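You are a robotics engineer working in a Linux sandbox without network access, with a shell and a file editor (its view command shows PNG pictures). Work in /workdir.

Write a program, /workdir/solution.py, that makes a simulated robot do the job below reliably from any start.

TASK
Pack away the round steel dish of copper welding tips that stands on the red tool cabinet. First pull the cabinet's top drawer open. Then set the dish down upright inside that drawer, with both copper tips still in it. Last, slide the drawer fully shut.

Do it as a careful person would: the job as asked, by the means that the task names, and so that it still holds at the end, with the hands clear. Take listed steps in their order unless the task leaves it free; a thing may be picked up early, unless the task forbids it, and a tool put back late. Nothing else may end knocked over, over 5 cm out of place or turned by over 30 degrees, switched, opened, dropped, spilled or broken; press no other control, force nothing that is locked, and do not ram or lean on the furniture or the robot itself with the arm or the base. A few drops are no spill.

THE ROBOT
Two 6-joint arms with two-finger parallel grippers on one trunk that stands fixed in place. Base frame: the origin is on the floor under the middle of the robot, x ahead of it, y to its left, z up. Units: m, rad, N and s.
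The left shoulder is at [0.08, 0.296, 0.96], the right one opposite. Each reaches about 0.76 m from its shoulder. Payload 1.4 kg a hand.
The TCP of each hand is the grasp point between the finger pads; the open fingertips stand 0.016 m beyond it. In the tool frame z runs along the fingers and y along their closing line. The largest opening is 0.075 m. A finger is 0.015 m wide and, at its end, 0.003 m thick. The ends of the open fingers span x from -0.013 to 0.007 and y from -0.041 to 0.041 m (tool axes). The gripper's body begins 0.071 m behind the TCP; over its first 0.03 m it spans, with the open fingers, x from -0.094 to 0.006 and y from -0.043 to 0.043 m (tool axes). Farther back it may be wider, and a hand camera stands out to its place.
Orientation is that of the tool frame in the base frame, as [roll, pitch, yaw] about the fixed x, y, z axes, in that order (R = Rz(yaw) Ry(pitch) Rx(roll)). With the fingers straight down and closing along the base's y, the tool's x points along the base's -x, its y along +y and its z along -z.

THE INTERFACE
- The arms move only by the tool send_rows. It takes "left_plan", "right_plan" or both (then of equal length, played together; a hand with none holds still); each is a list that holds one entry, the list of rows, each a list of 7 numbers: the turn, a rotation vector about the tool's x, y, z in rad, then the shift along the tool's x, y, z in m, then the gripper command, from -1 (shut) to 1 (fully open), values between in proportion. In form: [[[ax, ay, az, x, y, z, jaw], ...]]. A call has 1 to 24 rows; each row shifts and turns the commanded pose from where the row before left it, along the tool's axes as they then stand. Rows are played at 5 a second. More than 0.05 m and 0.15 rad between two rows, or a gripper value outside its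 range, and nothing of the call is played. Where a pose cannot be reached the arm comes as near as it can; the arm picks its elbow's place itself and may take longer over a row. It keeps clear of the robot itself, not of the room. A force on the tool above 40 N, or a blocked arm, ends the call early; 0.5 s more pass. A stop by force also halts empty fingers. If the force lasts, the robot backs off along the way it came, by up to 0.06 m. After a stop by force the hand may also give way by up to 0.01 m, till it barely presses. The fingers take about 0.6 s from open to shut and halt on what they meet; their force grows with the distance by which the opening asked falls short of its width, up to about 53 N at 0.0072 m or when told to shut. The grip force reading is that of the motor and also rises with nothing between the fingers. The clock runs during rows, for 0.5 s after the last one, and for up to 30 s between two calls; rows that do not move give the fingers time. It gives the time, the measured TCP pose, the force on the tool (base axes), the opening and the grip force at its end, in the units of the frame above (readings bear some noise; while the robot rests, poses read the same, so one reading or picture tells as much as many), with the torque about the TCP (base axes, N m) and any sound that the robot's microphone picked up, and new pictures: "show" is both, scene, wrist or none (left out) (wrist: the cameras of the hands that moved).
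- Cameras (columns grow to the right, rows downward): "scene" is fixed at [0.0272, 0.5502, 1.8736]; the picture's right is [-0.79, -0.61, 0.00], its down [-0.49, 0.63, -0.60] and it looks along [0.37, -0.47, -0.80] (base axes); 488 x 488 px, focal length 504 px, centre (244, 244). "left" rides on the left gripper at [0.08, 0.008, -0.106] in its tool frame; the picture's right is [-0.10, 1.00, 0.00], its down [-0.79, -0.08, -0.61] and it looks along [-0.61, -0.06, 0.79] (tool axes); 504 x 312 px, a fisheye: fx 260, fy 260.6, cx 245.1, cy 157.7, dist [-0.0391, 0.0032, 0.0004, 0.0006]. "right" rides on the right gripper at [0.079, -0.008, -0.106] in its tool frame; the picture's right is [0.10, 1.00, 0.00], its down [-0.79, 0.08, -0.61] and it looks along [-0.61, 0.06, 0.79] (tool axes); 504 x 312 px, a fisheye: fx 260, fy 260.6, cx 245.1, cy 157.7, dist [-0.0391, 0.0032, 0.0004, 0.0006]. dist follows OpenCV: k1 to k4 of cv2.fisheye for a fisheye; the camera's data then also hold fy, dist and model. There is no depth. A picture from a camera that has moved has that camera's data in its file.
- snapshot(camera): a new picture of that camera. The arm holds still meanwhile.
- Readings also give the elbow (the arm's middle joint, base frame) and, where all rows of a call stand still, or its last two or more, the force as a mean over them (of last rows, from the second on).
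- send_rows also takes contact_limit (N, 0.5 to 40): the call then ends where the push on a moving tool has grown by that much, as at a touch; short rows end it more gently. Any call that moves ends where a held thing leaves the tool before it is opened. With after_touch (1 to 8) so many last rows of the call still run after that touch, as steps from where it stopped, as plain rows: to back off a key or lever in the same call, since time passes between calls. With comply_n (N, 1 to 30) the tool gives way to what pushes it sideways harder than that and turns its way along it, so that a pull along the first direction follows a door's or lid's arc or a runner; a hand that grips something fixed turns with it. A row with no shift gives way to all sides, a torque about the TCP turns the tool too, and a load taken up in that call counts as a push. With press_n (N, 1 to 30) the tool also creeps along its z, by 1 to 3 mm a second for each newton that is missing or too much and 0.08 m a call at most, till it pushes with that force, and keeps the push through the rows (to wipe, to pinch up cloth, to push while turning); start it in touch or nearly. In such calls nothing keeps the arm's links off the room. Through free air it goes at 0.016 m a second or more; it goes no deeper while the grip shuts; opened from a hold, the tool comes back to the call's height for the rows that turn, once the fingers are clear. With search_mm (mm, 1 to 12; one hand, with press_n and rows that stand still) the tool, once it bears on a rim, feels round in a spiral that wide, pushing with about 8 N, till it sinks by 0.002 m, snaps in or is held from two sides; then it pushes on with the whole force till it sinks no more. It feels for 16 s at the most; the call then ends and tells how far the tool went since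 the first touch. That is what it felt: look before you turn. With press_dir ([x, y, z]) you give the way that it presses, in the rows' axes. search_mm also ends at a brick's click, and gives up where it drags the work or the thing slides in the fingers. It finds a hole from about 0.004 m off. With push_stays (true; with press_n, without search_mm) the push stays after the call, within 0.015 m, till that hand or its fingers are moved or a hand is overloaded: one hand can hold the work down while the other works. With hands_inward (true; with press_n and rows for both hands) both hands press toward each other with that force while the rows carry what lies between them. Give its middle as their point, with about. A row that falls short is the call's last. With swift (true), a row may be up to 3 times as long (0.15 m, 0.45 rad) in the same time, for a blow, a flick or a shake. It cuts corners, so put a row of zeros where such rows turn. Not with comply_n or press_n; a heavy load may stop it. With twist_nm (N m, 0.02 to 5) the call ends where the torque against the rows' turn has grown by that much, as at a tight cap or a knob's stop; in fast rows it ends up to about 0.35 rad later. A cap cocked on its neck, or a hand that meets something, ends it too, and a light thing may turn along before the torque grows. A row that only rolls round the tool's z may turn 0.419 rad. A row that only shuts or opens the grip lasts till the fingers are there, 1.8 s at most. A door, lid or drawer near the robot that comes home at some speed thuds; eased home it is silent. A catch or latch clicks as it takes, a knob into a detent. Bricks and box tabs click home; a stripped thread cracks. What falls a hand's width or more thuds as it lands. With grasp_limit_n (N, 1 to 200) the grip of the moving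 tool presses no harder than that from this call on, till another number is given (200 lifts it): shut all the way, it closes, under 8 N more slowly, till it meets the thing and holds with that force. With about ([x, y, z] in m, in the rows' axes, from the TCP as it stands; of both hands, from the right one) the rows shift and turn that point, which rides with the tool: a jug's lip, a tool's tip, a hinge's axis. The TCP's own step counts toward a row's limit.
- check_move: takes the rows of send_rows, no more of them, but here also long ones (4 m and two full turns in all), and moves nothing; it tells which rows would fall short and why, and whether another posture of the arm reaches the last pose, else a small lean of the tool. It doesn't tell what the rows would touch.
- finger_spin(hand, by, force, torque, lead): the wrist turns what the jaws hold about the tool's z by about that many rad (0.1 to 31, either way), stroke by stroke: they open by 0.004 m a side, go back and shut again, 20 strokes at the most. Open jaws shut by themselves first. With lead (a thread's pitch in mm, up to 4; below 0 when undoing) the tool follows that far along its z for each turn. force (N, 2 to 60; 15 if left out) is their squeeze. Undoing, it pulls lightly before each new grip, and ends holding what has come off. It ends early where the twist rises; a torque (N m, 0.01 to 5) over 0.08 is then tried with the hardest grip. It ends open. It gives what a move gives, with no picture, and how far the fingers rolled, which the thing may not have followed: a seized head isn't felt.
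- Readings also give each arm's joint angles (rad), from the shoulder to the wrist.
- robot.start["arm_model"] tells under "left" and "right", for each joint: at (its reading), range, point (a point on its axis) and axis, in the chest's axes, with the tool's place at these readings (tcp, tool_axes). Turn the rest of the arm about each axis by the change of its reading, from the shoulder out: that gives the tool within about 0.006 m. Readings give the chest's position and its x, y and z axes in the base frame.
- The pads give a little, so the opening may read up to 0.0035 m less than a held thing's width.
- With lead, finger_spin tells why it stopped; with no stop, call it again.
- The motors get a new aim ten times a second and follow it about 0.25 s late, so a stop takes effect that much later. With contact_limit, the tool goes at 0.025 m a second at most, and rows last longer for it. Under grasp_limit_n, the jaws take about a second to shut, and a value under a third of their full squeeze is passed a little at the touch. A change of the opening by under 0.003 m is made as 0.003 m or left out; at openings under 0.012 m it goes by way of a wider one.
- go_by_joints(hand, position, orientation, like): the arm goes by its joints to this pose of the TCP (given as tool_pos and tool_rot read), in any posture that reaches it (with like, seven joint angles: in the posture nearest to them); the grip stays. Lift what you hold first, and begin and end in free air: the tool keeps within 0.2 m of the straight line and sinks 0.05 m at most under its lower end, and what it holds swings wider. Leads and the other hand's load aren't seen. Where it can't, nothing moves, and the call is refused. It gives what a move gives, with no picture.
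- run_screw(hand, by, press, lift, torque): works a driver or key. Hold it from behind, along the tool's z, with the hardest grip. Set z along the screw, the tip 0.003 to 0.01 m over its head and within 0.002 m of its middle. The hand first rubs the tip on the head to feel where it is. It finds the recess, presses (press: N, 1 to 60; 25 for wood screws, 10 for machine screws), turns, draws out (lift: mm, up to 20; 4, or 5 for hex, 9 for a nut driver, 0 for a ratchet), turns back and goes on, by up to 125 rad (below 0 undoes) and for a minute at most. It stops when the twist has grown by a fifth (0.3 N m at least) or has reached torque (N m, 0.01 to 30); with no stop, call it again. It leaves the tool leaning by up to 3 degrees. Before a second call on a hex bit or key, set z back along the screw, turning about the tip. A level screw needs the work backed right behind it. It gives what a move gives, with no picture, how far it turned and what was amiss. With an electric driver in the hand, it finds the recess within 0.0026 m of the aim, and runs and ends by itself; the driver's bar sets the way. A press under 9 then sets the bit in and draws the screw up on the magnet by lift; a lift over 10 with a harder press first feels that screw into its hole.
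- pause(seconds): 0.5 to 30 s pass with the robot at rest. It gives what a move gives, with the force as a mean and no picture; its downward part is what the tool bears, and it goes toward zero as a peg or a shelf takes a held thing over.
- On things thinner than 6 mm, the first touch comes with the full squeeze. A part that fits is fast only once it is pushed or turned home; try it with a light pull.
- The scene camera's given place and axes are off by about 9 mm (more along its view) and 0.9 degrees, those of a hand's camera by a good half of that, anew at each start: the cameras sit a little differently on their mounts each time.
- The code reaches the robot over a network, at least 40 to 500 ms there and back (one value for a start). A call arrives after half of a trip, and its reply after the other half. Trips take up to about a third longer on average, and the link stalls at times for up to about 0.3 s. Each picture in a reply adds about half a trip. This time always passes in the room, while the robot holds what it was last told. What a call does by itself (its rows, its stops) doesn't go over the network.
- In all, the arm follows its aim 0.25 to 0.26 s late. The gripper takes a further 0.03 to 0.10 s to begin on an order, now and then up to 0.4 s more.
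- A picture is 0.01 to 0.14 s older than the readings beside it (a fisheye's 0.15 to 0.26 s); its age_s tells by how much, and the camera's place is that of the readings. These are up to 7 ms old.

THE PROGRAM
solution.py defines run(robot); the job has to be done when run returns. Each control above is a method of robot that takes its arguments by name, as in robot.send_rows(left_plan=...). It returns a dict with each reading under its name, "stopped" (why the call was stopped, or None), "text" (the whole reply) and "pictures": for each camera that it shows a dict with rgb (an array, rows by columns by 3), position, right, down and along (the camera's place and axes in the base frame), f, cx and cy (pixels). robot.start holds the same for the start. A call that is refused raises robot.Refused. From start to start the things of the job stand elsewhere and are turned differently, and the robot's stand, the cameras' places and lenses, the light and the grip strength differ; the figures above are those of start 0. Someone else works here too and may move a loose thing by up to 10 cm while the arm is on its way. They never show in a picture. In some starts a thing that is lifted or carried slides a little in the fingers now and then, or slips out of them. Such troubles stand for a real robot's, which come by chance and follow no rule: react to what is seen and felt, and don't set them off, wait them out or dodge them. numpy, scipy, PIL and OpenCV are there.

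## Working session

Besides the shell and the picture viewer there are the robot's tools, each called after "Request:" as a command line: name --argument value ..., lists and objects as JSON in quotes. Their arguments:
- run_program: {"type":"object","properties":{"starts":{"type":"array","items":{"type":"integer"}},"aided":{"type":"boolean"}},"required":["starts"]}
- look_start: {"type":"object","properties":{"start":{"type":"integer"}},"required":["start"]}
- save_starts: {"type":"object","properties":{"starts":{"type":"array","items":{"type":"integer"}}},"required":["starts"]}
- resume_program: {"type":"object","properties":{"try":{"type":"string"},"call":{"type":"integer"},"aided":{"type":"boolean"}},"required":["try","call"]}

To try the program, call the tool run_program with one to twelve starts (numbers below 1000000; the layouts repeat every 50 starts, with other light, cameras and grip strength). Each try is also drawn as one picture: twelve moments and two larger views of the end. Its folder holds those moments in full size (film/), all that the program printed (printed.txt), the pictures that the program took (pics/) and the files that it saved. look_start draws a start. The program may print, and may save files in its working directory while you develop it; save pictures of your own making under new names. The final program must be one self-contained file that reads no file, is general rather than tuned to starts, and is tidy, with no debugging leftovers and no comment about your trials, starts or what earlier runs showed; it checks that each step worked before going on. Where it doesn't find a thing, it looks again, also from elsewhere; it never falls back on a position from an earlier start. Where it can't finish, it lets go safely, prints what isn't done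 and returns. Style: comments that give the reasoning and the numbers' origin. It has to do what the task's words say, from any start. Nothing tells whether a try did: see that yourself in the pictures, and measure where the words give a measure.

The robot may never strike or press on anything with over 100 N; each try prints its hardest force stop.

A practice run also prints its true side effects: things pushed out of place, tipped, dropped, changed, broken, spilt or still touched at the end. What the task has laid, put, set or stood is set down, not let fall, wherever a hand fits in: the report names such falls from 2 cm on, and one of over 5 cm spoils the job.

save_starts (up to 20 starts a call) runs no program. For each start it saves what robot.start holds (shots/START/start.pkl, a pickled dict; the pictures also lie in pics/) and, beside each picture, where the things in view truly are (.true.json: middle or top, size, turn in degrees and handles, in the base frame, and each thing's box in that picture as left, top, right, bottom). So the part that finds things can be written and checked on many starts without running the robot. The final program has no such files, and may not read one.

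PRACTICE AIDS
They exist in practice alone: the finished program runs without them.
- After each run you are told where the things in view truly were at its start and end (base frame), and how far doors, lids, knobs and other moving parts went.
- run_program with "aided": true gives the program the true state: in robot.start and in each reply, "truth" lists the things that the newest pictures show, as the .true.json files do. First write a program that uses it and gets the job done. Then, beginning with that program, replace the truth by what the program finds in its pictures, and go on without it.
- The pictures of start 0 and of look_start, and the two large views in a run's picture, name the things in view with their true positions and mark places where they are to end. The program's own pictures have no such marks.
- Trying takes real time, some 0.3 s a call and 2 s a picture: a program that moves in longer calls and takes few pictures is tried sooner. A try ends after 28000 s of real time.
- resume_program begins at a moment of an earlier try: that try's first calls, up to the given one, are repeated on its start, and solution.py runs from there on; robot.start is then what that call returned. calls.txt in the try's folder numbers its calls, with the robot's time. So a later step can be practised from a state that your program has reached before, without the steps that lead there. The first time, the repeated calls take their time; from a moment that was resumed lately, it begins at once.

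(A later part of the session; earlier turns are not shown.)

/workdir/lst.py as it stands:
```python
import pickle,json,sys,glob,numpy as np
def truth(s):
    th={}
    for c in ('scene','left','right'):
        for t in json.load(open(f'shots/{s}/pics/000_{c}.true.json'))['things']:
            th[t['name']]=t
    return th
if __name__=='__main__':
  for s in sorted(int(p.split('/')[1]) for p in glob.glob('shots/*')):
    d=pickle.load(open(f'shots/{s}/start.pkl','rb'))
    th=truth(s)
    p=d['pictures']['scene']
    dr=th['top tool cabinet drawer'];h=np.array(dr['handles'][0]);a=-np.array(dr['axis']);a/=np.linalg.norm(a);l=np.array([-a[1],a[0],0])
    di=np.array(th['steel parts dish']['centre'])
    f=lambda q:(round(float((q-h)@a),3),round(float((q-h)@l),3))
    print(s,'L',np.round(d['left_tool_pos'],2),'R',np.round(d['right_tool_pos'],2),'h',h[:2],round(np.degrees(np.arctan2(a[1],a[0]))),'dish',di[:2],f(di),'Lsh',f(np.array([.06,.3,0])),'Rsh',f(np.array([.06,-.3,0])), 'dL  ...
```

View /workdir/pics/z.png

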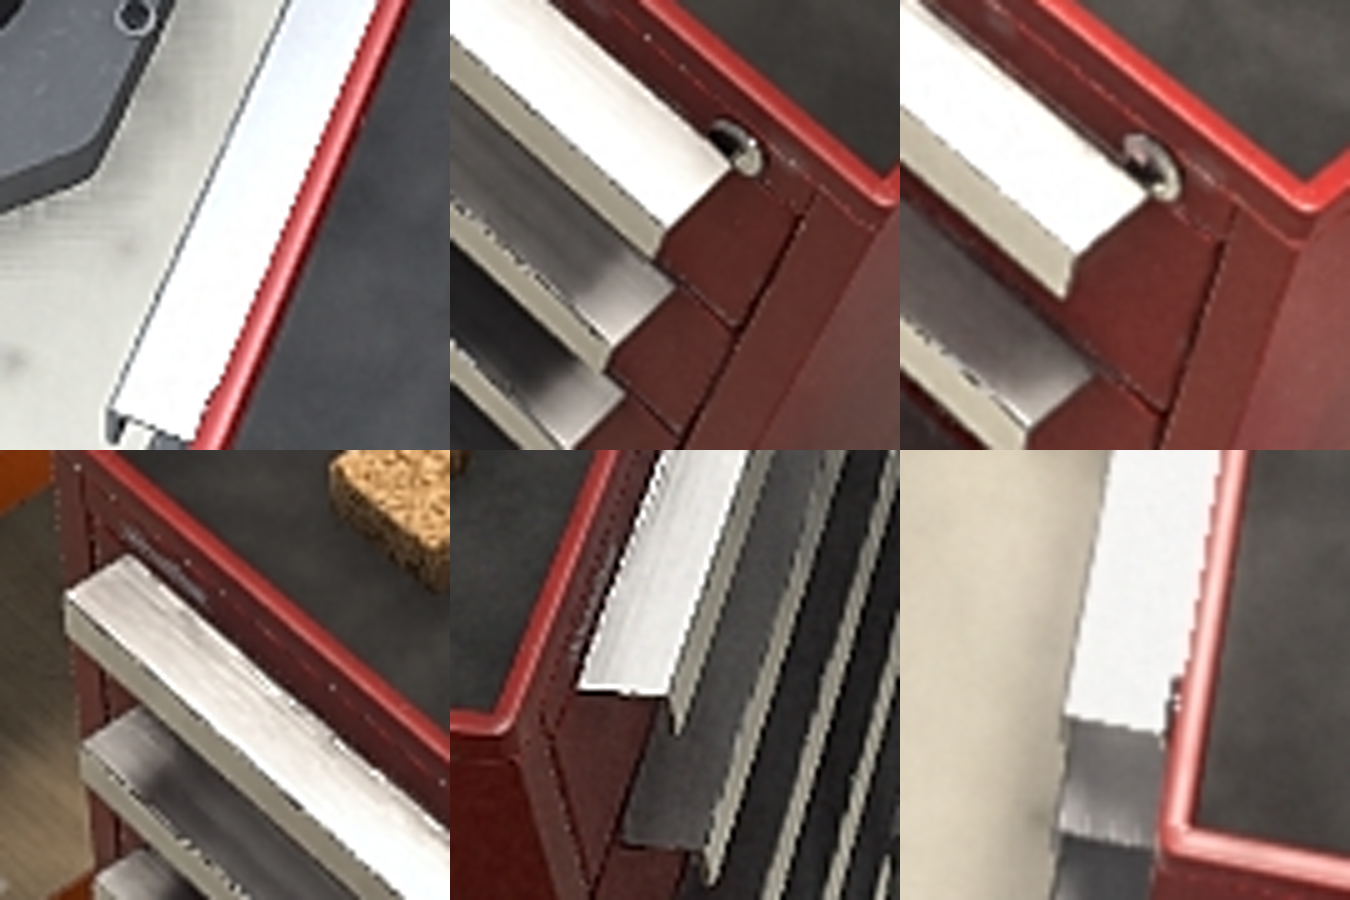

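```bash
cd /workdir; python3 -c "
import pickle,cv2,numpy as np
ims=[]
for s in range(20,40):
    im=pickle.load(open(f'shots/{s}/start.pkl','rb'))['pictures']['scene']['rgb'][:,:,::-1].copy()
    im=cv2.resize(im,(340,340),interpolation=cv2.INTER_AREA)
    cv2.putText(im,str(s),(5,25),0,0.9,(0,255,255),2)
    ims.append(im)
cv2.imwrite(f'pics/m2.png',np.vstack([np.hstack(ims[i*5:i*5+5]) for i in range(4)]))
for s in (3,34,39):
    d=pickle.load(open(f'shots/{s}/start.pkl','rb'));print(d['text'])
for s in range(0,40,5):
    d=pickle.load(open(f'shots/{s}/start.pkl','rb'))
    for c in ('left','right'):
        p=d['pictures'][c];print(s,c,p['rgb'].shape,p['f'],p['cx'],p['cy'],p.get('dist'),p.get('model'))
"
```

```text
time: 0.0
left_tool_pos: [0.496, 0.297, 1.0369]
left_tool_rot: [-3.138, 0.503, 3.131]
left_contact_force: [-0.8, 0.1, -1.5]
left_moment: [-0.01, 0.0, 0.01]
left_width: 0.0751
left_gripper_force: 0.0
left_joint angles: [0.005, 0.365, 0.0, 1.197, 1.075, 1.566, -0.003]
left_elbow: [0.1739, 0.2989, 1.207]
right_tool_pos: [0.394, -0.3025, 0.8847]
right_tool_rot: [-3.138, -0.012, 3.141]
right_contact_force: [-0.6, 0.2, -0.5]
right_moment: [-0.01, -0.02, 0.02]
right_width: 0.0751
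right_gripper_force: 0.1
right_joint angles: [-0.005, 0.468, 0.0, 1.63, 1.056, 1.574, -0.005]
right_elbow: [0.1991, -0.3011, 1.1961]
chest position: [-0.0002, -0.0, 0.9601]
chest axes: [[1.0, 0.0, 0.0], [0.0, 1.0, 0.0], [0.0, 0.0, 1.0]]
time: 0.0
left_tool_pos: [0.0845, 0.6423, 0.9902]
left_tool_rot: [3.128, -0.002, -3.133]
left_contact_force: [0.2, 0.5, 0.1]
left_moment: [-0.01, 0.0, -0.03]
left_width: 0.0749
left_gripper_force: 0.0
left_joint angles: [-1.37, 0.288, 0.0, 1.456, 1.386, 1.576, -1.361]
left_elbow: [0.0789, 0.3931, 1.2128]
right_tool_pos: [0.3975, -0.3002, 0.8843]
right_tool_rot: [3.133, 0.002, -3.14]
right_contact_force: [0.1, -0.6, 0.1]
right_moment: [0.06, -0.01, 0.04]
right_width: 0.0749
right_gripper_force: 0.1
right_joint angles: [-0.003, 0.468, 0.0, 1.628, 1.044, 1.562, -0.005]
right_elbow: [0.199, -0.3009, 1.1961]
chest position: [-0.0001, -0.0002, 0.9599]
chest axes: [[1.0, 0.0, 0.0], [0.0, 1.0, 0.0], [0.0, 0.0, 1.0]]
time: 0.0
left_tool_pos: [0.397, 0.2978, 0.8855]
left_tool_rot: [-3.136, 0.003, 3.131]
left_contact_force: [-0.4, -0.3, 0.3]
left_moment: [-0.02, 0.0, 0.0]
left_width: 0.075
left_gripper_force: 0.0
left_joint angles: [0.005, 0.464, 0.0, 1.63, 1.045, 1.566, -0.005]
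left_elbow: [0.1982, 0.2991, 1.196]
right_tool_pos: [0.3972, -0.2977, 0.8844]
right_tool_rot: [3.135, 0.0, -3.133]
right_contact_force: [0.9, 0.5, 0.0]
right_moment: [0.03, 0.03, 0.01]
right_width: 0.075
right_gripper_force: 0.0
right_joint angles: [0.003, 0.468, 0.0, 1.628, 1.045, 1.564, -0.005]
right_elbow: [0.199, -0.2991, 1.196]
chest position: [0.0001, -0.0001, 0.9599]
chest axes: [[1.0, 0.0, 0.0], [0.0, 1.0, 0.0], [0.0, 0.0, 1.0]]
0 left (312, 504, 3) 260.0 245.1 157.7 [-0.0391  0.0032  0.0004  0.0006] fisheye
0 right (312, 504, 3) 260.0 245.1 157.7 [-0.0391  0.0032  0.0004  0.0006] fisheye
5 left (312, 504, 3) 260.0 245.1 157.7 [-0.0391  0.0032  0.0004  0.0006] fisheye
5 right (312, 504, 3) 260.0 245.1 157.7 [-0.0391  0.0032  0.0004  0.0006] fisheye
10 left (312, 504, 3) 260.0 245.1 157.7 [-0.0391  0.0032  0.0004  0.0006] fisheye
10 right (312, 504, 3) 260.0 245.1 157.7 [-0.0391  0.0032  0.0004  0.0006] fisheye
15 left (312, 504, 3) 260.0 245.1 157.7 [-0.0391  0.0032  0.0004  0.0006] fisheye
15 right (312, 504, 3) 260.0 245.1 157.7 [-0.0391  0.0032  0.0004  0.0006] fisheye
20 left (312, 504, 3) 260.0 245.1 157.7 [-0.0391  0.0032  0.0004  0.0006] fisheye
20 right (312, 504, 3) 260.0 245.1 157.7 [-0.0391  0.0032  0.0004  0.0006] fisheye
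25 left (312, 504, 3) 260.0 245.1 157.7 [-0.0391  0.0032  0.0004  0.0006] fisheye
25 right (312, 504, 3) 260.0 245.1 157.7 [-0.0391  0.0032  0.0004  0.0006] fisheye
30 left (312, 504, 3) 260.0 245.1 157.7 [-0.0391  0.0032  0.0004  0.0006] fisheye
30 right (312, 504, 3) 260.0 245.1 157.7 [-0.0391  0.0032  0.0004  0.0006] fisheye
35 left (312, 504, 3) 260.0 245.1 157.7 [-0.0391  0.0032  0.0004  0.0006] fisheye
35 right (312, 504, 3) 260.0 245.1 157.7 [-0.0391  0.0032  0.0004  0.0006] fisheye
```

View /workdir/pics/m2.png

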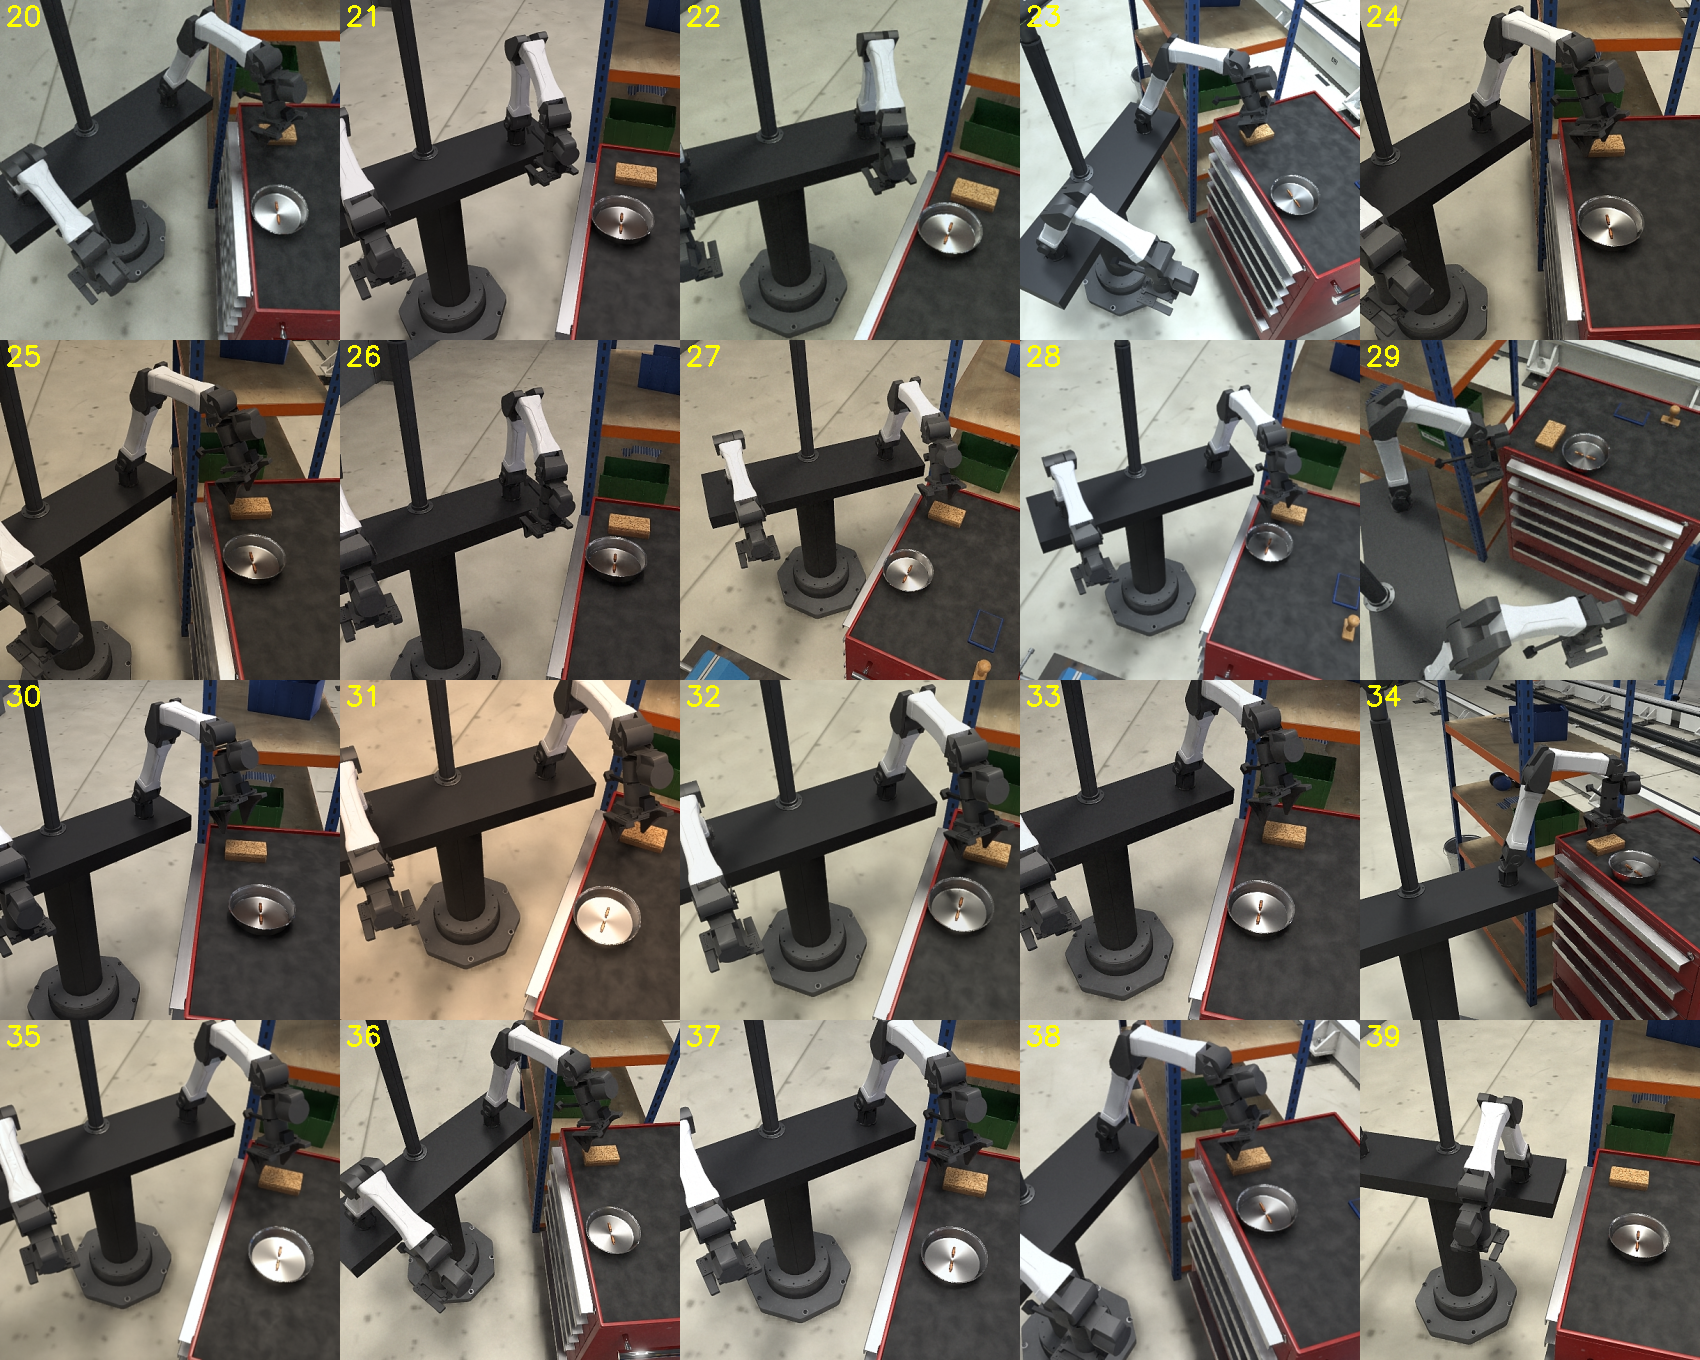

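Request:
save_starts --starts '[40,41,42,43,44,45,46,47,48,49]'

```text
shots/40: start.pkl, pics/000_scene.true.json, pics/000_right.true.json, pics/000_left.true.json
shots/41: start.pkl, pics/000_scene.true.json, pics/000_right.true.json, pics/000_left.true.json
shots/42: start.pkl, pics/000_scene.true.json, pics/000_right.true.json, pics/000_left.true.json
shots/43: start.pkl, pics/000_scene.true.json, pics/000_right.true.json, pics/000_left.true.json
shots/44: start.pkl, pics/000_scene.true.json, pics/000_right.true.json, pics/000_left.true.json
shots/45: start.pkl, pics/000_scene.true.json, pics/000_right.true.json, pics/000_left.true.json
shots/46: start.pkl, pics/000_scene.true.json, pics/000_right.true.json, pics/000_left.true.json
shots/47: start.pkl, pics/000_scene.true.json, pics/000_right.true.json, pics/000_left.true.json
shots/48: start.pkl, pics/000_scene.true.json, pics/000_right.true.json, pics/000_left.true.json
shots/49: start.pkl, pics/000_scene.true.json, pics/000_right.true.json, pics/000_left.true.json
```

```bash
cd /workdir; python3 lst.py | tail -10; cat > dev.py <<'E'
import pickle,json,glob,numpy as np,cv2
from lst import truth
def start(s): return pickle.load(open(f'shots/{s}/start.pkl','rb'))
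def cabT(s):
    dr=truth(s%50)['top tool cabinet drawer'];h=np.array(dr['handles'][0]);a=-np.array(dr['axis']);a/=np.linalg.norm(a)
    T=np.eye(4);T[:3,0]=a;T[:3,1]=[-a[1],a[0],0];T[:2,3]=h[:2];return T
def camT(p):
    T=np.eye(4);R=np.c_[p['right'],p['down'],p['along']];u,_,v=np.linalg.svd(R);T[:3,:3]=u@v;T[:3,3]=p['position'];return T
def ap(T,P): return np.asarray(P)@T[:3,:3].T+T[:3,3]
def proj(p,P,T=None):
    Q=ap(np.linalg.inv(camT(p) if T is None else T),P)
    if p.get('model')=='fisheye':
        r=np.hypot(Q[...,0],Q[...,1])+1e-12;t=np.arctan2(r,Q[...,2]);k=p['dist'];t2=t*t
        s=t*(1+t2*(k[0]+t2*(k[1]+t2*(k[2]+t2*k[3]))))/r
    else: s=1/np.maximum(Q[...,2],1e-6)
    return np.stack([p['cx']+p['f']*s*Q[...,0],p['cy']+p.get('fy',p['f'])*s*Q[...,1]],-1)
def rect(p,T,z,u=(-.1,.6),v=(-.45,.45),res=.002,C=None):
    U,V=np.meshgrid(np.arange(u[1],u[0],-res),np.arange(v[1],v[0],-res),indexing='ij')
    px=proj(p,ap(T,np.stack([U,V,U*0+z],-1)),C).astype(np.float32)
    return cv2.remap(p['rgb'][:,:,::-1].copy(),px[...,0],px[...,1],cv2.INTER_CUBIC)
def loadpic(f):
    p=json.load(open(f[:-4]+'.json'));p['rgb']=cv2.imread(f)[:,:,::-1].copy();return p
def mont(ims,n,f):
    ims=list(ims)
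    while len(ims)%n: ims.append(ims[0]*0)
    cv2.imwrite(f,np.vstack([np.hstack(ims[i:i+n]) for i in range(0,len(ims),n)]))
E
python3 -c "
from dev import *
ims=[]
for s in (13,29,17,27,23,11):
    im=rect(start(s)['pictures']['scene'],cabT(s),.965)
    for k in range(0,450,50): im[:,k+25][::4]=255
    for k in range(0,350,50): im[k][::4]=255
    ims.append(im)
mont(ims,3,'pics/z.png')
"
```

```text
40 L [0.3  0.24 0.89] R [ 0.4  -0.3   0.88] h [0.628 0.02 ] 45 dish [0.686 0.12 ] (0.112, 0.03) Lsh (-0.204, 0.6) Rsh (-0.628, 0.175) dL 0.65 dR 0.75
41 L [0.5  0.3  1.04] R [ 0.4  -0.3   0.88] h [0.557 0.091] 45 dish [0.631 0.175] (0.112, 0.007) Lsh (-0.204, 0.499) Rsh (-0.628, 0.075) dL 0.58 dR 0.74
42 L [0.5  0.3  1.04] R [ 0.4  -0.3   0.88] h [0.557 0.091] 45 dish [0.624 0.182] (0.112, 0.017) Lsh (-0.204, 0.499) Rsh (-0.628, 0.075) dL 0.58 dR 0.74
43 L [0.31 0.3  0.89] R [ 0.4  -0.3   0.89] h [0.699 0.091] 45 dish [0.783 0.165] (0.112, -0.007) Lsh (-0.304, 0.6) Rsh (-0.728, 0.175) dL 0.74 dR 0.86
44 L [0.5  0.3  1.04] R [ 0.4  -0.3   0.88] h [0.557 0.091] 45 dish [0.6   0.206] (0.112, 0.051) Lsh (-0.204, 0.499) Rsh (-0.628, 0.075) dL 0.55 dR 0.74
45 L [0.5  0.3  1.04] R [ 0.4  -0.3   0.88] h [0.557 0.091] 45 dish [0.585 0.221] (0.112, 0.072) Lsh (-0.204, 0.499) Rsh (-0.628, 0.075) dL 0.53 dR 0.74
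46 L [0.5  0.3  1.04] R [ 0.4  -0.3   0.89] h [0.557 0.091] 45 dish [0.624 0.182] (0.112, 0.017) Lsh (-0.204, 0.499) Rsh (-0.628, 0.075) dL 0.58 dR 0.74
47 L [0.3  0.3  0.89] R [ 0.4  -0.3   0.88] h [0.699 0.091] 45 dish [0.783 0.165] (0.112, -0.007) Lsh (-0.304, 0.6) Rsh (-0.728, 0.175) dL 0.74 dR 0.86
48 L [0.5  0.3  1.04] R [ 0.4  -0.3   0.88] h [0.557 0.091] 45 dish [0.6   0.206] (0.112, 0.051) Lsh (-0.204, 0.499) Rsh (-0.628, 0.075) dL 0.55 dR 0.74
49 L [0.5  0.3  1.04] R [ 0.4  -0.3   0.88] h [0.557 0.091] 45 dish [0.585 0.221] (0.112, 0.072) Lsh (-0.204, 0.499) Rsh (-0.628, 0.075) dL 0.53 dR 0.74
```

View /workdir/pics/z.png

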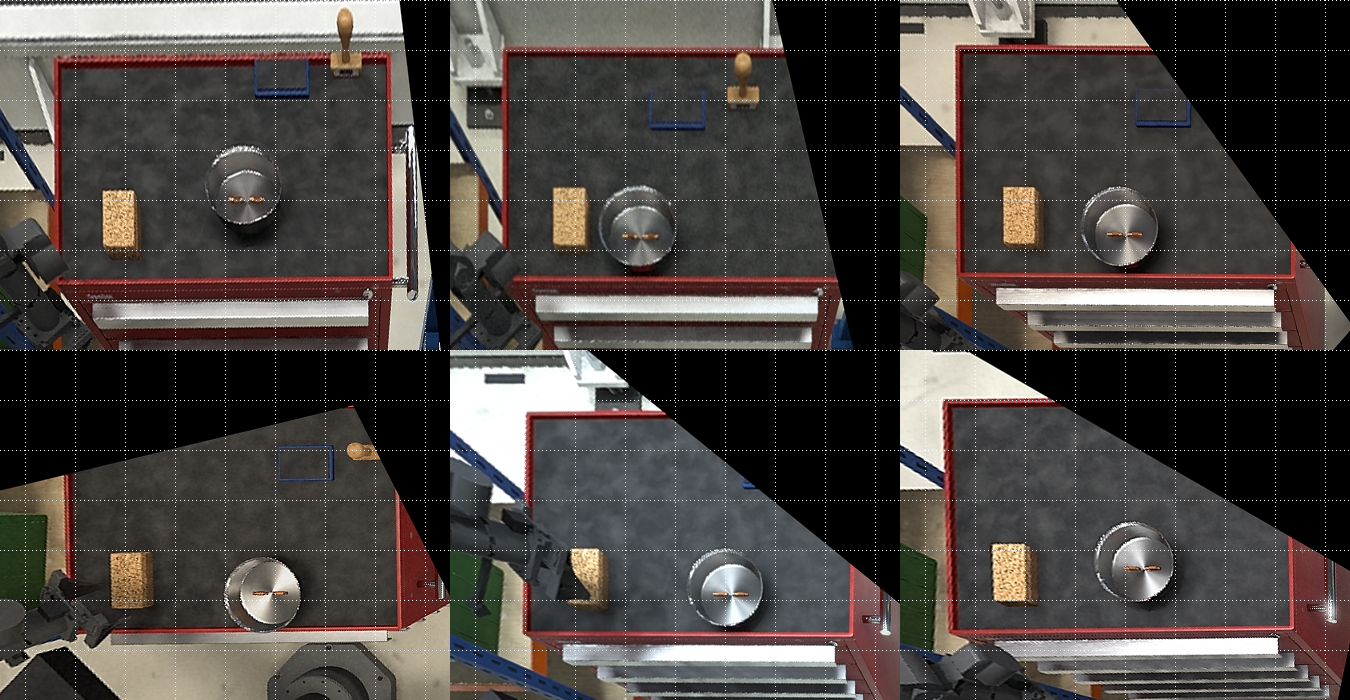

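```bash
mkdir -p /workdir/src; cd /workdir; cat > src/x_core.py <<'E'
import numpy as np, cv2, pickle
from scipy.spatial.transform import Rotation as Rot
def pose(R,p):
    T=np.eye(4);T[:3,:3]=R;T[:3,3]=p;return T
def unit(v): v=np.asarray(v,float);return v/np.linalg.norm(v,axis=-1,keepdims=True)
def rv(v): return Rot.from_rotvec(v).as_matrix()
inv=np.linalg.inv
def zy(z,y,p):
    z=unit(z);y=unit(y-z*(z@np.asarray(y,float)));return pose(np.c_[np.cross(y,z),y,z],p)
L0,L1,L2,L3=.02,.264,.2522,.074
BEND=.2402
WR=np.array([-.044,0,-.1665])
LO=np.array([-2.58,-1.535,.3,-1.535,-1.535,-2.059]);HI=np.array([2.58,2.059,3.054,1.535,1.535,2.059])
def base(side): return np.array([.06,.3 if side=='left' else -.3,.96])
def fk(side,q,pts=False):
    q=np.asarray(q,float);c,s=np.cos(q[...,0]),np.sin(q[...,0]);o=0*c
    e=np.stack([c,s,o],-1);n=np.stack([-s,c,o],-1);up=np.array([0,0,1.])
    d=lambda a:np.sin(a)[...,None]*e+np.cos(a)[...,None]*up
    S=base(side)+L0*e;E=S+L1*d(q[...,1]);P=E+L2*d(q[...,1]+q[...,2]-BEND)
    a=q[...,1]+q[...,2]+q[...,3];W=P+L3*d(a);x0=d(a+np.pi/2)
    c,s=np.cos(q[...,4:5]),np.sin(q[...,4:5]);z=c*d(a)+s*n;y0=np.cross(z,x0)
    c,s=np.cos(q[...,5:6]),np.sin(q[...,5:6]);x=c*x0+s*y0;y=np.cross(z,x)
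    T=np.zeros(q.shape[:-1]+(4,4));T[...,:3,:3]=np.stack([x,y,z],-1);T[...,:3,3]=W-T[...,:3,:3]@WR;T[...,3,3]=1
    return (T,S,E,P,W,x0) if pts else T
def ik(side,T):
    R=T[...,:3,:3];W=T[...,:3,3]+R@WR-base(side);z=R[...,2]
    q0=np.arctan2(W[...,1],W[...,0]);c,s=np.cos(q0),np.sin(q0)
    ze=z[...,0]*c+z[...,1]*s;zn=-z[...,0]*s+z[...,1]*c
    a=np.arctan2(ze,z[...,2]);a=(a+.6)%(2*np.pi)-.6;q4=np.arcsin(np.clip(zn,-1,1))
    r=np.hypot(W[...,0],W[...,1])-L0-L3*np.sin(a);h=W[...,2]-L3*np.cos(a)
    cb=(r*r+h*h-L1*L1-L2*L2)/(2*L1*L2);b=np.where(cb>1,1-cb,np.arccos(np.clip(cb,-1,1)))
    q1=np.arctan2(r,h)-np.arctan2(L2*np.sin(b),L1+L2*np.cos(b));q2=b+BEND
    x0=np.stack([np.cos(a)*c,np.cos(a)*s,-np.sin(a)],-1);y0=np.cross(z,x0)
    q5=np.arctan2((R[...,0]*y0).sum(-1),(R[...,0]*x0).sum(-1))
    return np.stack([q0,q1,q2,a-q1-q2,q4,q5],-1)
def margin(q): return np.minimum(q-LO,HI-q).min(-1)
class Hand:
    def __init__(s,robot,side):
        s.r=robot;s.side=side;s.jaw=1.;s.take(robot.start);s.cmd=s.T.copy()
    def take(s,o):
        s.o=o;k=s.side
        s.T=pose(Rot.from_euler('xyz',o[k+'_tool_rot']).as_matrix(),o[k+'_tool_pos']);s.F=np.array(o[k+'_contact_force']);s.w=o[k+'_width']
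    def log(s,tag=''):
        print(tag,s.side,'t',s.o['time'],'pos',s.T[:3,3],'err mm',np.round(1e3*(s.T-s.cmd)[:3,3],1),'rot',np.round(np.degrees(Rot.from_matrix(s.T[:3,:3]@s.cmd[:3,:3].T).as_rotvec()),1),'F',s.F,'M',s.o[s.side+'_moment'],'w',s.w,s.o[s.side+'_gripper_force'],'q',s.o[s.side+'_joint angles'],s.o['stopped'],s.o.get('sound',''))
    def play(s,Ts,**kw):
        for i in range(0,len(Ts),24):
            rows=[]
            for T in Ts[i:i+24]:
                D=inv(s.cmd)@T;rows.append([*map(float,Rot.from_matrix(D[:3,:3]).as_rotvec()),*map(float,D[:3,3]),float(s.jaw)]);s.cmd=T
            s.take(s.r.send_rows(**{s.side+'_plan':[rows]},**kw))
            if s.o['stopped']:
                print(s.o['text']);s.log('STOP');s.cmd=s.T.copy();return False
        s.log();return True
    def line(s,T,step=.03,**kw):
        A=s.cmd;w=Rot.from_matrix(A[:3,:3].T@T[:3,:3]).as_rotvec();d=(T-A)[:3,3]
        n=int(max(np.linalg.norm(d)/step,np.linalg.norm(w)/.12))+1
        return s.play([pose(A[:3,:3]@rv(w*t),A[:3,3]+d*t) for t in np.arange(1,n+1)/n],**kw)
    def joint(s,T):
        a,b=ik(s.side,s.cmd),ik(s.side,T);assert margin(b)>0,b
        for n in range(1,200):
            Ts=fk(s.side,np.linspace(a,b,n+1))
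            if np.linalg.norm(np.diff(Ts[:,:3,3],axis=0),axis=1).max()<.04 and Rot.from_matrix((inv(Ts[:-1])@Ts[1:])[:,:3,:3]).magnitude().max()<.13:break
        return s.play(list(Ts[1:]))
    def shift(s,d,**kw):
        T=s.cmd.copy();T[:3,3]+=d;return s.line(T,**kw)
    def grip(s,j,n=1,**kw):
        s.jaw=j;return s.play([s.cmd]*n,**kw)
SHOTS=[]
def snap(robot,cam,h=None):
    o=robot.snapshot(camera=cam);p=o['pictures'][cam]
    SHOTS.append(dict(p,cam=cam,T=None if h is None else h.T,truth=o.get('truth'),w=None if h is None else h.w));pickle.dump(SHOTS,open('shots.pkl','wb'));return o
def things(o):
    t=o['truth'];t=t['things'] if isinstance(t,dict) else t
    return {x['name']:x for x in t}
def truecab(o):
    dr=things(o)['top tool cabinet drawer'];a=unit(-np.array(dr['axis']));h=np.array(dr['handles'][0])+a*dr['now']
    T=np.eye(4);T[:3,0]=a;T[:3,1]=[-a[1],a[0],0];T[:2,3]=h[:2];return T
E
cat > src/e1.py <<'E'
def run(robot):
    np.set_printoptions(precision=4,suppress=True,linewidth=200)
    C=truecab(robot.start);R=Hand(robot,'right');L=Hand(robot,'left')
    print(ik('right',R.T),ik('left',L.T))
    for i in range(3): R.grip(1)
    print(R.o['text'],R.o.keys())
    for i in range(3): R.shift([0,0,.004])
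    for i in range(3): R.shift([0,0,-.004])
    L.shift([-.02,-.05,.16])
    R.joint(C@zy([1,0,-.2],[0,0,1],[-.13,-.1,.93]));R.grip(1,3)
    print(snap(robot,'right',R)['text']);snap(robot,'scene',R)
    R.line(C@zy([1,0,0],[0,0,1],[-.06,-.1,.91]));R.grip(1,3)
    snap(robot,'right',R)
    R.line(C@zy([1,0,0],[0,0,1],[-.06,-.2,.88]));R.grip(1,3)
    snap(robot,'right',R)
    R.line(C@zy([1,0,0],[0,0,1],[-.12,-.2,.91]))
    R.joint(C@zy([1,0,0],[0,0,-1],[-.12,-.22,.91]))
    R.line(C@zy([1,-.3,0],[0,0,-1],[-.04,-.29,.90]));R.grip(1,3)
    snap(robot,'right',R);snap(robot,'scene',R)
    d=np.array(things(robot.start)['steel parts dish']['centre']);e=unit((d-base('left'))*[1,1,0]);n=np.cross([0,0,1],e)
    for back,z,t in ((.2,1.08,1.2),(.1,1.08,1.2),(.04,1.08,1.0),(.0,1.06,.8)):
        L.joint(zy(e*np.sin(t)-[0,0,np.cos(t)],n,[*(d-back*e)[:2],z]));L.grip(1,3)
        snap(robot,'left',L)
    snap(robot,'scene',L)
E
cat src/x_core.py src/e1.py > solution.py; python3 -c "
from solution import *
from dev import start
for s in (0,3,34):
  d=start(s)
  for k in ('left','right'):
    T=pose(Rot.from_euler('xyz',d[k+'_tool_rot']).as_matrix(),d[k+'_tool_pos']);q=ik(k,T);print(q.round(3),d[k+'_joint angles'],abs(fk(k,q)-T).max())
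"
```

```text
[-0.192  0.129  2.06   0.967 -0.008 -0.188] [0.192, 0.129, 0.0, 2.061, 0.967, 1.562, 0.188] 3.0531133177191805e-16
[-0.002  0.467  1.628  1.043  0.008 -0.007] [0.0, 0.466, 0.0, 1.628, 1.044, 1.564, -0.005] 3.3306690738754696e-16
[-0.005  0.365  1.197  1.077 -0.006  0.005] [0.005, 0.365, 0.0, 1.197, 1.075, 1.566, -0.003] 4.996003610813204e-16
[-0.005  0.467  1.629  1.057 -0.004 -0.004] [-0.005, 0.468, 0.0, 1.63, 1.056, 1.574, -0.005] 2.220446049250313e-16
[1.371 0.287 1.455 1.387 0.005 1.363] [-1.37, 0.288, 0.0, 1.456, 1.386, 1.576, -1.361] 3.3306690738754696e-16
[-0.004  0.467  1.628  1.044  0.009 -0.006] [-0.003, 0.468, 0.0, 1.628, 1.044, 1.562, -0.005] 1.5092094240998222e-16
```

Request:
run_program --starts '[5]' --aided true

```text
start 5: the program ran to its end; ended at 43 s after 40 calls; force stops 0; side effects: none; picture: runs/005_start5/film.png
truly, at the start (base frame, m): top tool cabinet drawer middle [0.673, 0.277, 0.872], slid to 0.0 (shut 0.0, open 0.375); steel parts dish middle [0.636, 0.241, 0.981], turned -45.0 degrees; sanding block middle [0.516, 0.403, 0.975], turned 45.0 degrees; new contact tip middle [0.622, 0.255, 0.977], turned -45.0 degrees; new contact tip middle [0.65, 0.227, 0.977], turned -45.0 degrees; vice handle middle [0.698, -0.532, 0.928], turned to 0.0 degrees (shut 0.0, open 8640.0); second tool cabinet drawer middle [0.673, 0.277, 0.779], slid to 0.0 (shut 0.0, open 0.375); third tool cabinet drawer middle [0.673, 0.277, 0.685], slid to 0.0 (shut 0.0, open 0.375); vice jaw middle [0.821, -0.409, 0.912], slid to 0.0 (shut 0.0, open 0.096)
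truly, at the end (base frame, m): top tool cabinet drawer middle [0.673, 0.277, 0.872], slid to 0.0 (shut 0.0, open 0.375); steel parts dish middle [0.636, 0.241, 0.981], turned -45.0 degrees; new contact tip middle [0.622, 0.255, 0.977], turned -45.0 degrees; new contact tip middle [0.65, 0.227, 0.977], turned -45.0 degrees; sanding block middle [0.516, 0.403, 0.975], turned 45.0 degrees; second tool cabinet drawer middle [0.673, 0.277, 0.779], slid to 0.0 (shut 0.0, open 0.375); ink pad middle [0.869, 0.375, 0.966], turned -45.0 degrees; vice jaw middle [0.821, -0.409, 0.912], slid to 0.0 (shut 0.0, open 0.096); rubber stamp middle [0.975, 0.298, 0.999], turned -45.0 degrees; third tool cabinet drawer middle [0.673, 0.277, 0.685], slid to 0.0 (shut 0.0, open 0.375); engineer's square middle [1.174, -0.057, 0.856], turned -45.0 degrees; burnt contact tip middle [1.16, -0.17, 0.853], turned -15.0 degrees
truly, parts that move: top tool cabinet drawer slides from 0 (shut) to 375 (open) mm: 0 at the start, 0 to 0 on the way, 0 at the end; vice handle turns from 0 (shut) to 8640 (open) degrees: 0 at the start, 0 to 0 on the way, 0 at the end; second tool cabinet drawer slides from 0 (shut) to 375 (open) mm: 0 at the start, 0 to 0 on the way, 0 at the end; third tool cabinet drawer slides from 0 (shut) to 375 (open) mm: 0 at the start, 0 to 0 on the way, 0 at the end; vice jaw slides from 0 (shut) to 96 (open) mm: 0 at the start, 0 to 0 on the way, 0 at the end; fourth tool cabinet drawer slides from 0 (shut) to 375 (open) mm: 0 at the start, 0 to 0 on the way, 0 at the end
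rot [-0.2 -1.2 -0.4] F [-5.1 -0.8  3. ] M [-0.05, -0.1, -0.05] w 0.075 0.1 q [0.248, 1.197, 0.0, 1.375, -1.018, 1.04, 1.56] None 
 right t 21.3 pos [ 0.6134 -0.0662  0.8995] err mm [ -0.2  -0.9 -10.5] rot [-0.7  0.3 -0.3] F [ 6.9  3.  -4.6] M [-0.05, 0.02, -0.09] w 0.075 0.1 q [0.182, 1.011, 0.0, 1.702, -1.127, 0.972, 1.56] None 
 right t 27.7 pos [ 0.6291 -0.08    0.9024] err mm [ 1.4 -0.6 -7.6] rot [-0.1  0.8  0.1] F [ 0.9 -0.9 -0.2] M [0.02, 0.06, 0.02] w 0.075 0.1 q [0.307, 0.929, 0.0, 1.885, -1.23, 1.091, -1.569] None 
 right t 29.1 pos [ 0.7335 -0.0738  0.9077] err mm [-0.3 -1.5  7.7] rot [ 0.3 -0.9  0.2] F [-9.1 -3.5  4.5] M [-0.02, -0.09, 0.08] w 0.075 0.2 q [0.351, 1.194, 0.0, 1.274, -0.915, 1.424, -1.571] None 
 right t 30.4 pos [ 0.7338 -0.0737  0.9085] err mm [ 0.  -1.4  8.5] rot [ 0.4 -1.   0.2] F [-5.8 -3.7  3.4] M [0.02, -0.05, 0.02] w 0.075 0.0 q [0.351, 1.194, 0.0, 1.271, -0.913, 1.424, -1.571] None 
 left t 33.5 pos [0.4428 0.2648 1.0625] err mm [  5.8   3.4 -17.5] rot [-0.3  0.1  0.1] F [ 3.4 -0.2  3. ] M [-0.07, 0.15, 0.01] w 0.075 0.0 q [0.086, -0.37, 0.0, 2.241, 0.072, 1.557, -0.002] None 
 left t 34.8 pos [0.4428 0.2651 1.0623] err mm [  5.8   3.7 -17.7] rot [-0.3  0.1  0.2] F [ 2.2 -0.5  1.9] M [-0.05, 0.06, 0.0] w 0.075 0.0 q [0.084, -0.37, 0.0, 2.241, 0.072, 1.555, -0.002] None 
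 left t 36.2 pos [0.5362 0.2564 1.0628] err mm [ -0.3   5.2 -17.2] rot [-0.3  0.5  0.1] F [-7.2  0.6 -4.1] M [-0.01, 0.06, 0.06] w 0.075 0.0 q [0.086, 0.003, 0.0, 1.934, 0.012, 1.555, 0.0] None 
 left t 37.5 pos [0.5364 0.2564 1.063 ] err mm [ -0.1   5.2 -17. ] rot [-0.3  0.4  0.2] F [-4.3  0.3 -1.2] M [-0.04, 0.01, 0.03] w 0.075 0.1 q [0.087, 0.003, 0.0, 1.934, 0.012, 1.557, 0.0] None 
 left t 38.7 pos [0.596  0.2507 1.0647] err mm [ -0.2   5.6 -15.3] rot [-0.3 -0.2  0.2] F [-8.9  0.9 -4.6] M [-0.04, -0.12, 0.04] w 0.075 0.0 q [0.089, 0.34, 0.0, 1.384, 0.414, 1.559, 0.0] None 
 left t 40.0 pos [0.5961 0.2505 1.0649] err mm [ -0.1   5.4 -15.1] rot [-0.4 -0.3  0.1] F [-6.3  1.1 -2.6] M [-0.03, 0.0, -0.01] w 0.075 0.0 q [0.089, 0.34, 0.0, 1.384, 0.414, 1.56, -0.002] None 
 left t 41.3 pos [0.638  0.2468 1.0464] err mm [  2.    5.8 -13.6] rot [-0.2 -0.2 -0. ] F [10.6 -1.2  6. ] M [-0.05, 0.1, -0.05] w 0.075 0.0 q [0.089, 0.777, 0.0, 0.641, 0.92, 1.56, -0.007] None 
 left t 42.6 pos [0.6388 0.2471 1.0458] err mm [  2.8   6.1 -14.2] rot [-0.2 -0.3 -0. ] F [ 5.  -0.3  3.4] M [-0.02, 0.04, 0.01] w 0.075 0.1 q [0.089, 0.777, 0.0, 0.646, 0.915, 1.56, -0.007] None
```

```bash
cd /workdir; ls runs/005_start5 runs/005_start5/pics; head -50 runs/005_start5/printed.txt | cut -c1-220; python3 -c "
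from dev import *
S=pickle.load(open('runs/005_start5/shots.pkl','rb'))
mont([cv2.resize(p['rgb'][:,:,::-1],None,fx=1.4,fy=1.4,interpolation=cv2.INTER_CUBIC) for p in S if p['cam']!='scene'],2,'pics/z.png')"
```

```text
runs/005_start5:
calls.txt
film
film.png
pics
printed.txt
shots.pkl
solution.py

runs/005_start5/pics:
000_left.json
000_left.png
000_right.json
000_right.png
000_scene.json
000_scene.png
015_right.json
015_right.png
016_scene.json
016_scene.png
019_right.json
019_right.png
023_right.json
023_right.png
030_right.json
030_right.png
031_scene.json
031_scene.png
034_left.json
034_left.png
038_left.json
038_left.png
041_left.json
041_left.png
045_left.json
045_left.png
046_scene.json
046_scene.png
[-0.0034  0.4679  1.6268  1.0439  0.0076 -0.007 ] [-0.1909  0.1271  2.0615  0.9632 -0.0056 -0.1915]
 right t 0.8 pos [ 0.3979 -0.3004  0.8844] err mm [ 0.  -0.2  0. ] rot [0. 0. 0.] F [ 0.3  0.3 -0.4] M [-0.02, -0.03, -0.03] w 0.075 0.0 q [-0.003, 0.466, 0.0, 1.628, 1.042, 1.564, -0.007] None 
 right t 1.7 pos [ 0.3979 -0.3004  0.8844] err mm [ 0.  -0.2  0. ] rot [0. 0. 0.] F [-0.2  0.6 -0.1] M [-0.03, 0.01, 0.0] w 0.075 0.1 q [-0.003, 0.466, 0.0, 1.628, 1.042, 1.564, -0.007] None 
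 right t 2.5 pos [ 0.3979 -0.3004  0.8844] err mm [ 0.  -0.2  0. ] rot [0. 0. 0.] F [-0.1  0.5  1.2] M [0.03, -0.01, -0.02] w 0.075 0.1 q [-0.003, 0.466, 0.0, 1.628, 1.042, 1.564, -0.007] None 
time: 2.5
left_tool_pos: [0.2962, 0.2451, 0.8889]
left_tool_rot: [-3.138, -0.012, -3.14]
left_contact_force: [0.4, -0.1, 0.8]
left_mean force: [0.14, 0.02, -0.04]
left_moment: [0.03, -0.01, -0.01]
left_width: 0.075
left_gripper_force: 0.0
left_joint angles: [0.19, 0.127, 0.0, 2.061, 0.963, 1.566, 0.19]
left_elbow: [0.1129, 0.2901, 1.222]
right_tool_pos: [0.3979, -0.3004, 0.8844]
right_tool_rot: [3.134, 0.003, -3.138]
right_contact_force: [-0.1, 0.5, 1.2]
right_mean force: [0.22, -0.22, -0.17]
right_moment: [0.03, -0.01, -0.02]
right_width: 0.075
right_gripper_force: 0.1
right_joint angles: [-0.003, 0.466, 0.0, 1.628, 1.042, 1.564, -0.007]
right_elbow: [0.199, -0.3001, 1.196]
right joints allow a turn about the tool's z of: [2.094, -2.094]
chest position: [-0.0001, 0.0, 0.9601]
chest axes: [[1.0, 0.0, 0.0], [0.0, 1.0, 0.0], [0.0, 0.0, 1.0]] dict_keys(['stopped', 'text', 'time', 'left_tool_pos', 'left_tool_rot', 'left_contact_force', 'left_mean force', 'left_moment', 'left_width', 'left_gripper_
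 right t 3.3 pos [ 0.3963 -0.3008  0.8848] err mm [-1.6 -0.6 -3.6] rot [-0.1  0.3 -0. ] F [-2.6  0.  -2. ] M [0.01, -0.01, -0.04] w 0.075 0.0 q [-0.003, 0.466, 0.0, 1.628, 1.049, 1.564, -0.007] None 
 right t 4.2 pos [ 0.3965 -0.3005  0.8886] err mm [-1.4 -0.3 -3.8] rot [-0.1  0.5  0. ] F [-2.6  0.  -2.6] M [0.01, -0.06, -0.02] w 0.075 0.0 q [-0.003, 0.466, 0.0, 1.614, 1.066, 1.564, -0.007] None 
 right t 5.0 pos [ 0.3967 -0.3007  0.8921] err mm [-1.2 -0.5 -4.3] rot [-0.1  0.6  0. ] F [-1.3  0.3 -2.2] M [0.01, -0.08, -0.03] w 0.075 0.1 q [-0.003, 0.466, 0.0, 1.602, 1.082, 1.564, -0.007] None 
 right t 5.9 pos [ 0.3977 -0.3007  0.8914] err mm [-0.2 -0.5 -1. ] rot [-0.1  0.4 -0.1] F [1.8 0.2 0.4] M [0.01, -0.01, 0.0] w 0.075 0.2 q [-0.003, 0.466, 0.0, 1.602, 1.075, 1.564, -0.007] None 
 right t 6.7 pos [ 0.3987 -0.3009  0.8889] err mm [ 0.8 -0.7  0.5] rot [-0.1 -0.1 -0.1] F [1.9 0.2 1. ] M [0.01, 0.02, -0.02] w 0.075 0.1 q [-0.005, 0.466, 0.0, 1.611, 1.061, 1.564, -0.007] None 
 right t 7.5 pos [ 0.3994 -0.301   0.8872] err mm [ 1.5 -0.8  2.8] rot [-0.1 -0.2 -0.1] F [1.6 0.4 1.9] M [0.01, 0.03, -0.01] w 0.075 0.1 q [-0.005, 0.466, 0.0, 1.618, 1.051, 1.564, -0.007] None 
 left t 9.4 pos [0.2779 0.1994 1.0309] err mm [  1.8   4.5 -18. ] rot [-0.1  0.  -0.1] F [-2.2  2.2 -2. ] M [-0.02, -0.05, -0.07] w 0.075 0.0 q [0.361, 0.056, 0.0, 1.567, 1.527, 1.562, 0.36] None 
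 right t 12.8 pos [ 0.5394 -0.0039  0.9341] err mm [ 3.6 -2.3  4.1] rot [-0.5 -0.7 -0.6] F [3.3 0.3 0.9] M [-0.1, 0.06, 0.0] w 0.075 0.1 q [0.367, 0.651, 0.0, 1.998, -0.869, 1.175, 1.473] None 
 right t 14.1 pos [ 0.5383 -0.0043  0.9333] err mm [ 2.5 -2.7  3.3] rot [-0.4 -0.6 -0.4] F [-1.1  0.1  1.5] M [-0.1, 0.04, -0.02] w 0.075 0.1 q [0.365, 0.653, 0.0, 2.002, -0.873, 1.169, 1.475] None 
taken
 right t 15.7 pos [0.5845 0.0455 0.9121] err mm [-0.8 -2.4  2.1] rot [-0.4  0.  -0. ] F [-6.3 -3.3  4.4] M [-0.13, 0.02, 0.06] w 0.075 0.0 q [0.422, 0.993, 0.0, 1.676, -1.093, 1.208, 1.564] None 
 right t 16.9 pos [0.5844 0.0456 0.9122] err mm [-0.9 -2.3  2.2] rot [-0.5 -0.1  0.1] F [-4.2 -1.9  2.5] M [-0.08, 0.05, 0.04] w 0.075 0.1 q [0.422, 0.993, 0.0, 1.676, -1.093, 1.206, 1.562] None 
 right t 18.6 pos [ 0.6533 -0.0231  0.884 ] err mm [-2.7 -0.3  4. ] rot [-0.2 -1.2 -0.3] F [-8.9 -1.8  4.1] M [0.0, -0.13, -0.08] w 0.075 0.0 q [0.25, 1.197, 0.0, 1.375, -1.018, 1.04, 1.56] None 
 right t 19.9 pos [ 0.6537 -0.0237  0.8845] err mm [-2.3 -0.9  4.5] rot [-0.2 -1.2 -0.4] F [-5.1 -0.8  3. ] M [-0.05, -0.1, -0.05] w 0.075 0.1 q [0.248, 1.197, 0.0, 1.375, -1.018, 1.04, 1.56] None 
 right t 21.3 pos [ 0.6134 -0.0662  0.8995] err mm [ -0.2  -0.9 -10.5] rot [-0.7  0.3 -0.3] F [ 6.9  3.  -4.6] M [-0.05, 0.02, -0.09] w 0.075 0.1 q [0.182, 1.011, 0.0, 1.702, -1.127, 0.972, 1.56] None 
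 right t 27.7 pos [ 0.6291 -0.08    0.9024] err mm [ 1.4 -0.6 -7.6] rot [-0.1  0.8  0.1] F [ 0.9 -0.9 -0.2] M [0.02, 0.06, 0.02] w 0.075 0.1 q [0.307, 0.929, 0.0, 1.885, -1.23, 1.091, -1.569] None 
 right t 29.1 pos [ 0.7335 -0.0738  0.9077] err mm [-0.3 -1.5  7.7] rot [ 0.3 -0.9  0.2] F [-9.1 -3.5  4.5] M [-0.02, -0.09, 0.08] w 0.075 0.2 q [0.351, 1.194, 0.0, 1.274, -0.915, 1.424, -1.571] None 
 right t 30.4 pos [ 0.7338 -0.0737  0.9085] err mm [ 0.  -1.4  8.5] rot [ 0.4 -1.   0.2] F [-5.8 -3.7  3.4] M [0.02, -0.05, 0.02] w 0.075 0.0 q [0.351, 1.194, 0.0, 1.271, -0.913, 1.424, -1.571] None 
 left t 33.5 pos [0.4428 0.2648 1.0625] err mm [  5.8   3.4 -17.5] rot [-0.3  0.1  0.1] F [ 3.4 -0.2  3. ] M [-0.07, 0.15, 0.01] w 0.075 0.0 q [0.086, -0.37, 0.0, 2.241, 0.072, 1.557, -0.002] None 
 left t 34.8 pos [0.4428 0.2651 1.0623] err mm [  5.8   3.7 -17.7] rot [-0.3  0.1  0.2] F [ 2.2 -0.5  1.9] M [-0.05, 0.06, 0.0] w 0.075 0.0 q [0.084, -0.37, 0.0, 2.241, 0.072, 1.555, -0.002] None 
 left t 36.2 pos [0.5362 0.2564 1.0628] err mm [ -0.3   5.2 -17.2] rot [-0.3  0.5  0.1] F [-7.2  0.6 -4.1] M [-0.01, 0.06, 0.06] w 0.075 0.0 q [0.086, 0.003, 0.0, 1.934, 0.012, 1.555, 0.0] None 
 left t 37.5 pos [0.5364 0.2564 1.063 ] err mm [ -0.1   5.2 -17. ] rot [-0.3  0.4  0.2] F [-4.3  0.3 -1.2] M [-0.04, 0.01, 0.03] w 0.075 0.1 q [0.087, 0.003, 0.0, 1.934, 0.012, 1.557, 0.0] None 
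 left t 38.7 pos [0.596  0.2507 1.0647] err mm [ -0.2   5.6 -15.3] rot [-0.3 -0.2  0.2] F [-8.9  0.9 -4.6] M [-0.04, -0.12, 0.04] w 0.075 0.0 q [0.089, 0.34, 0.0, 1.384, 0.414, 1.559, 0.0] None 
 left t 40.0 pos [0.5961 0.2505 1.0649] err mm [ -0.1   5.4 -15.1] rot [-0.4 -0.3  0.1] F [-6.3  1.1 -2.6] M [-0.03, 0.0, -0.01] w 0.075 0.0 q [0.089, 0.34, 0.0, 1.384, 0.414, 1.56, -0.002] None 
```

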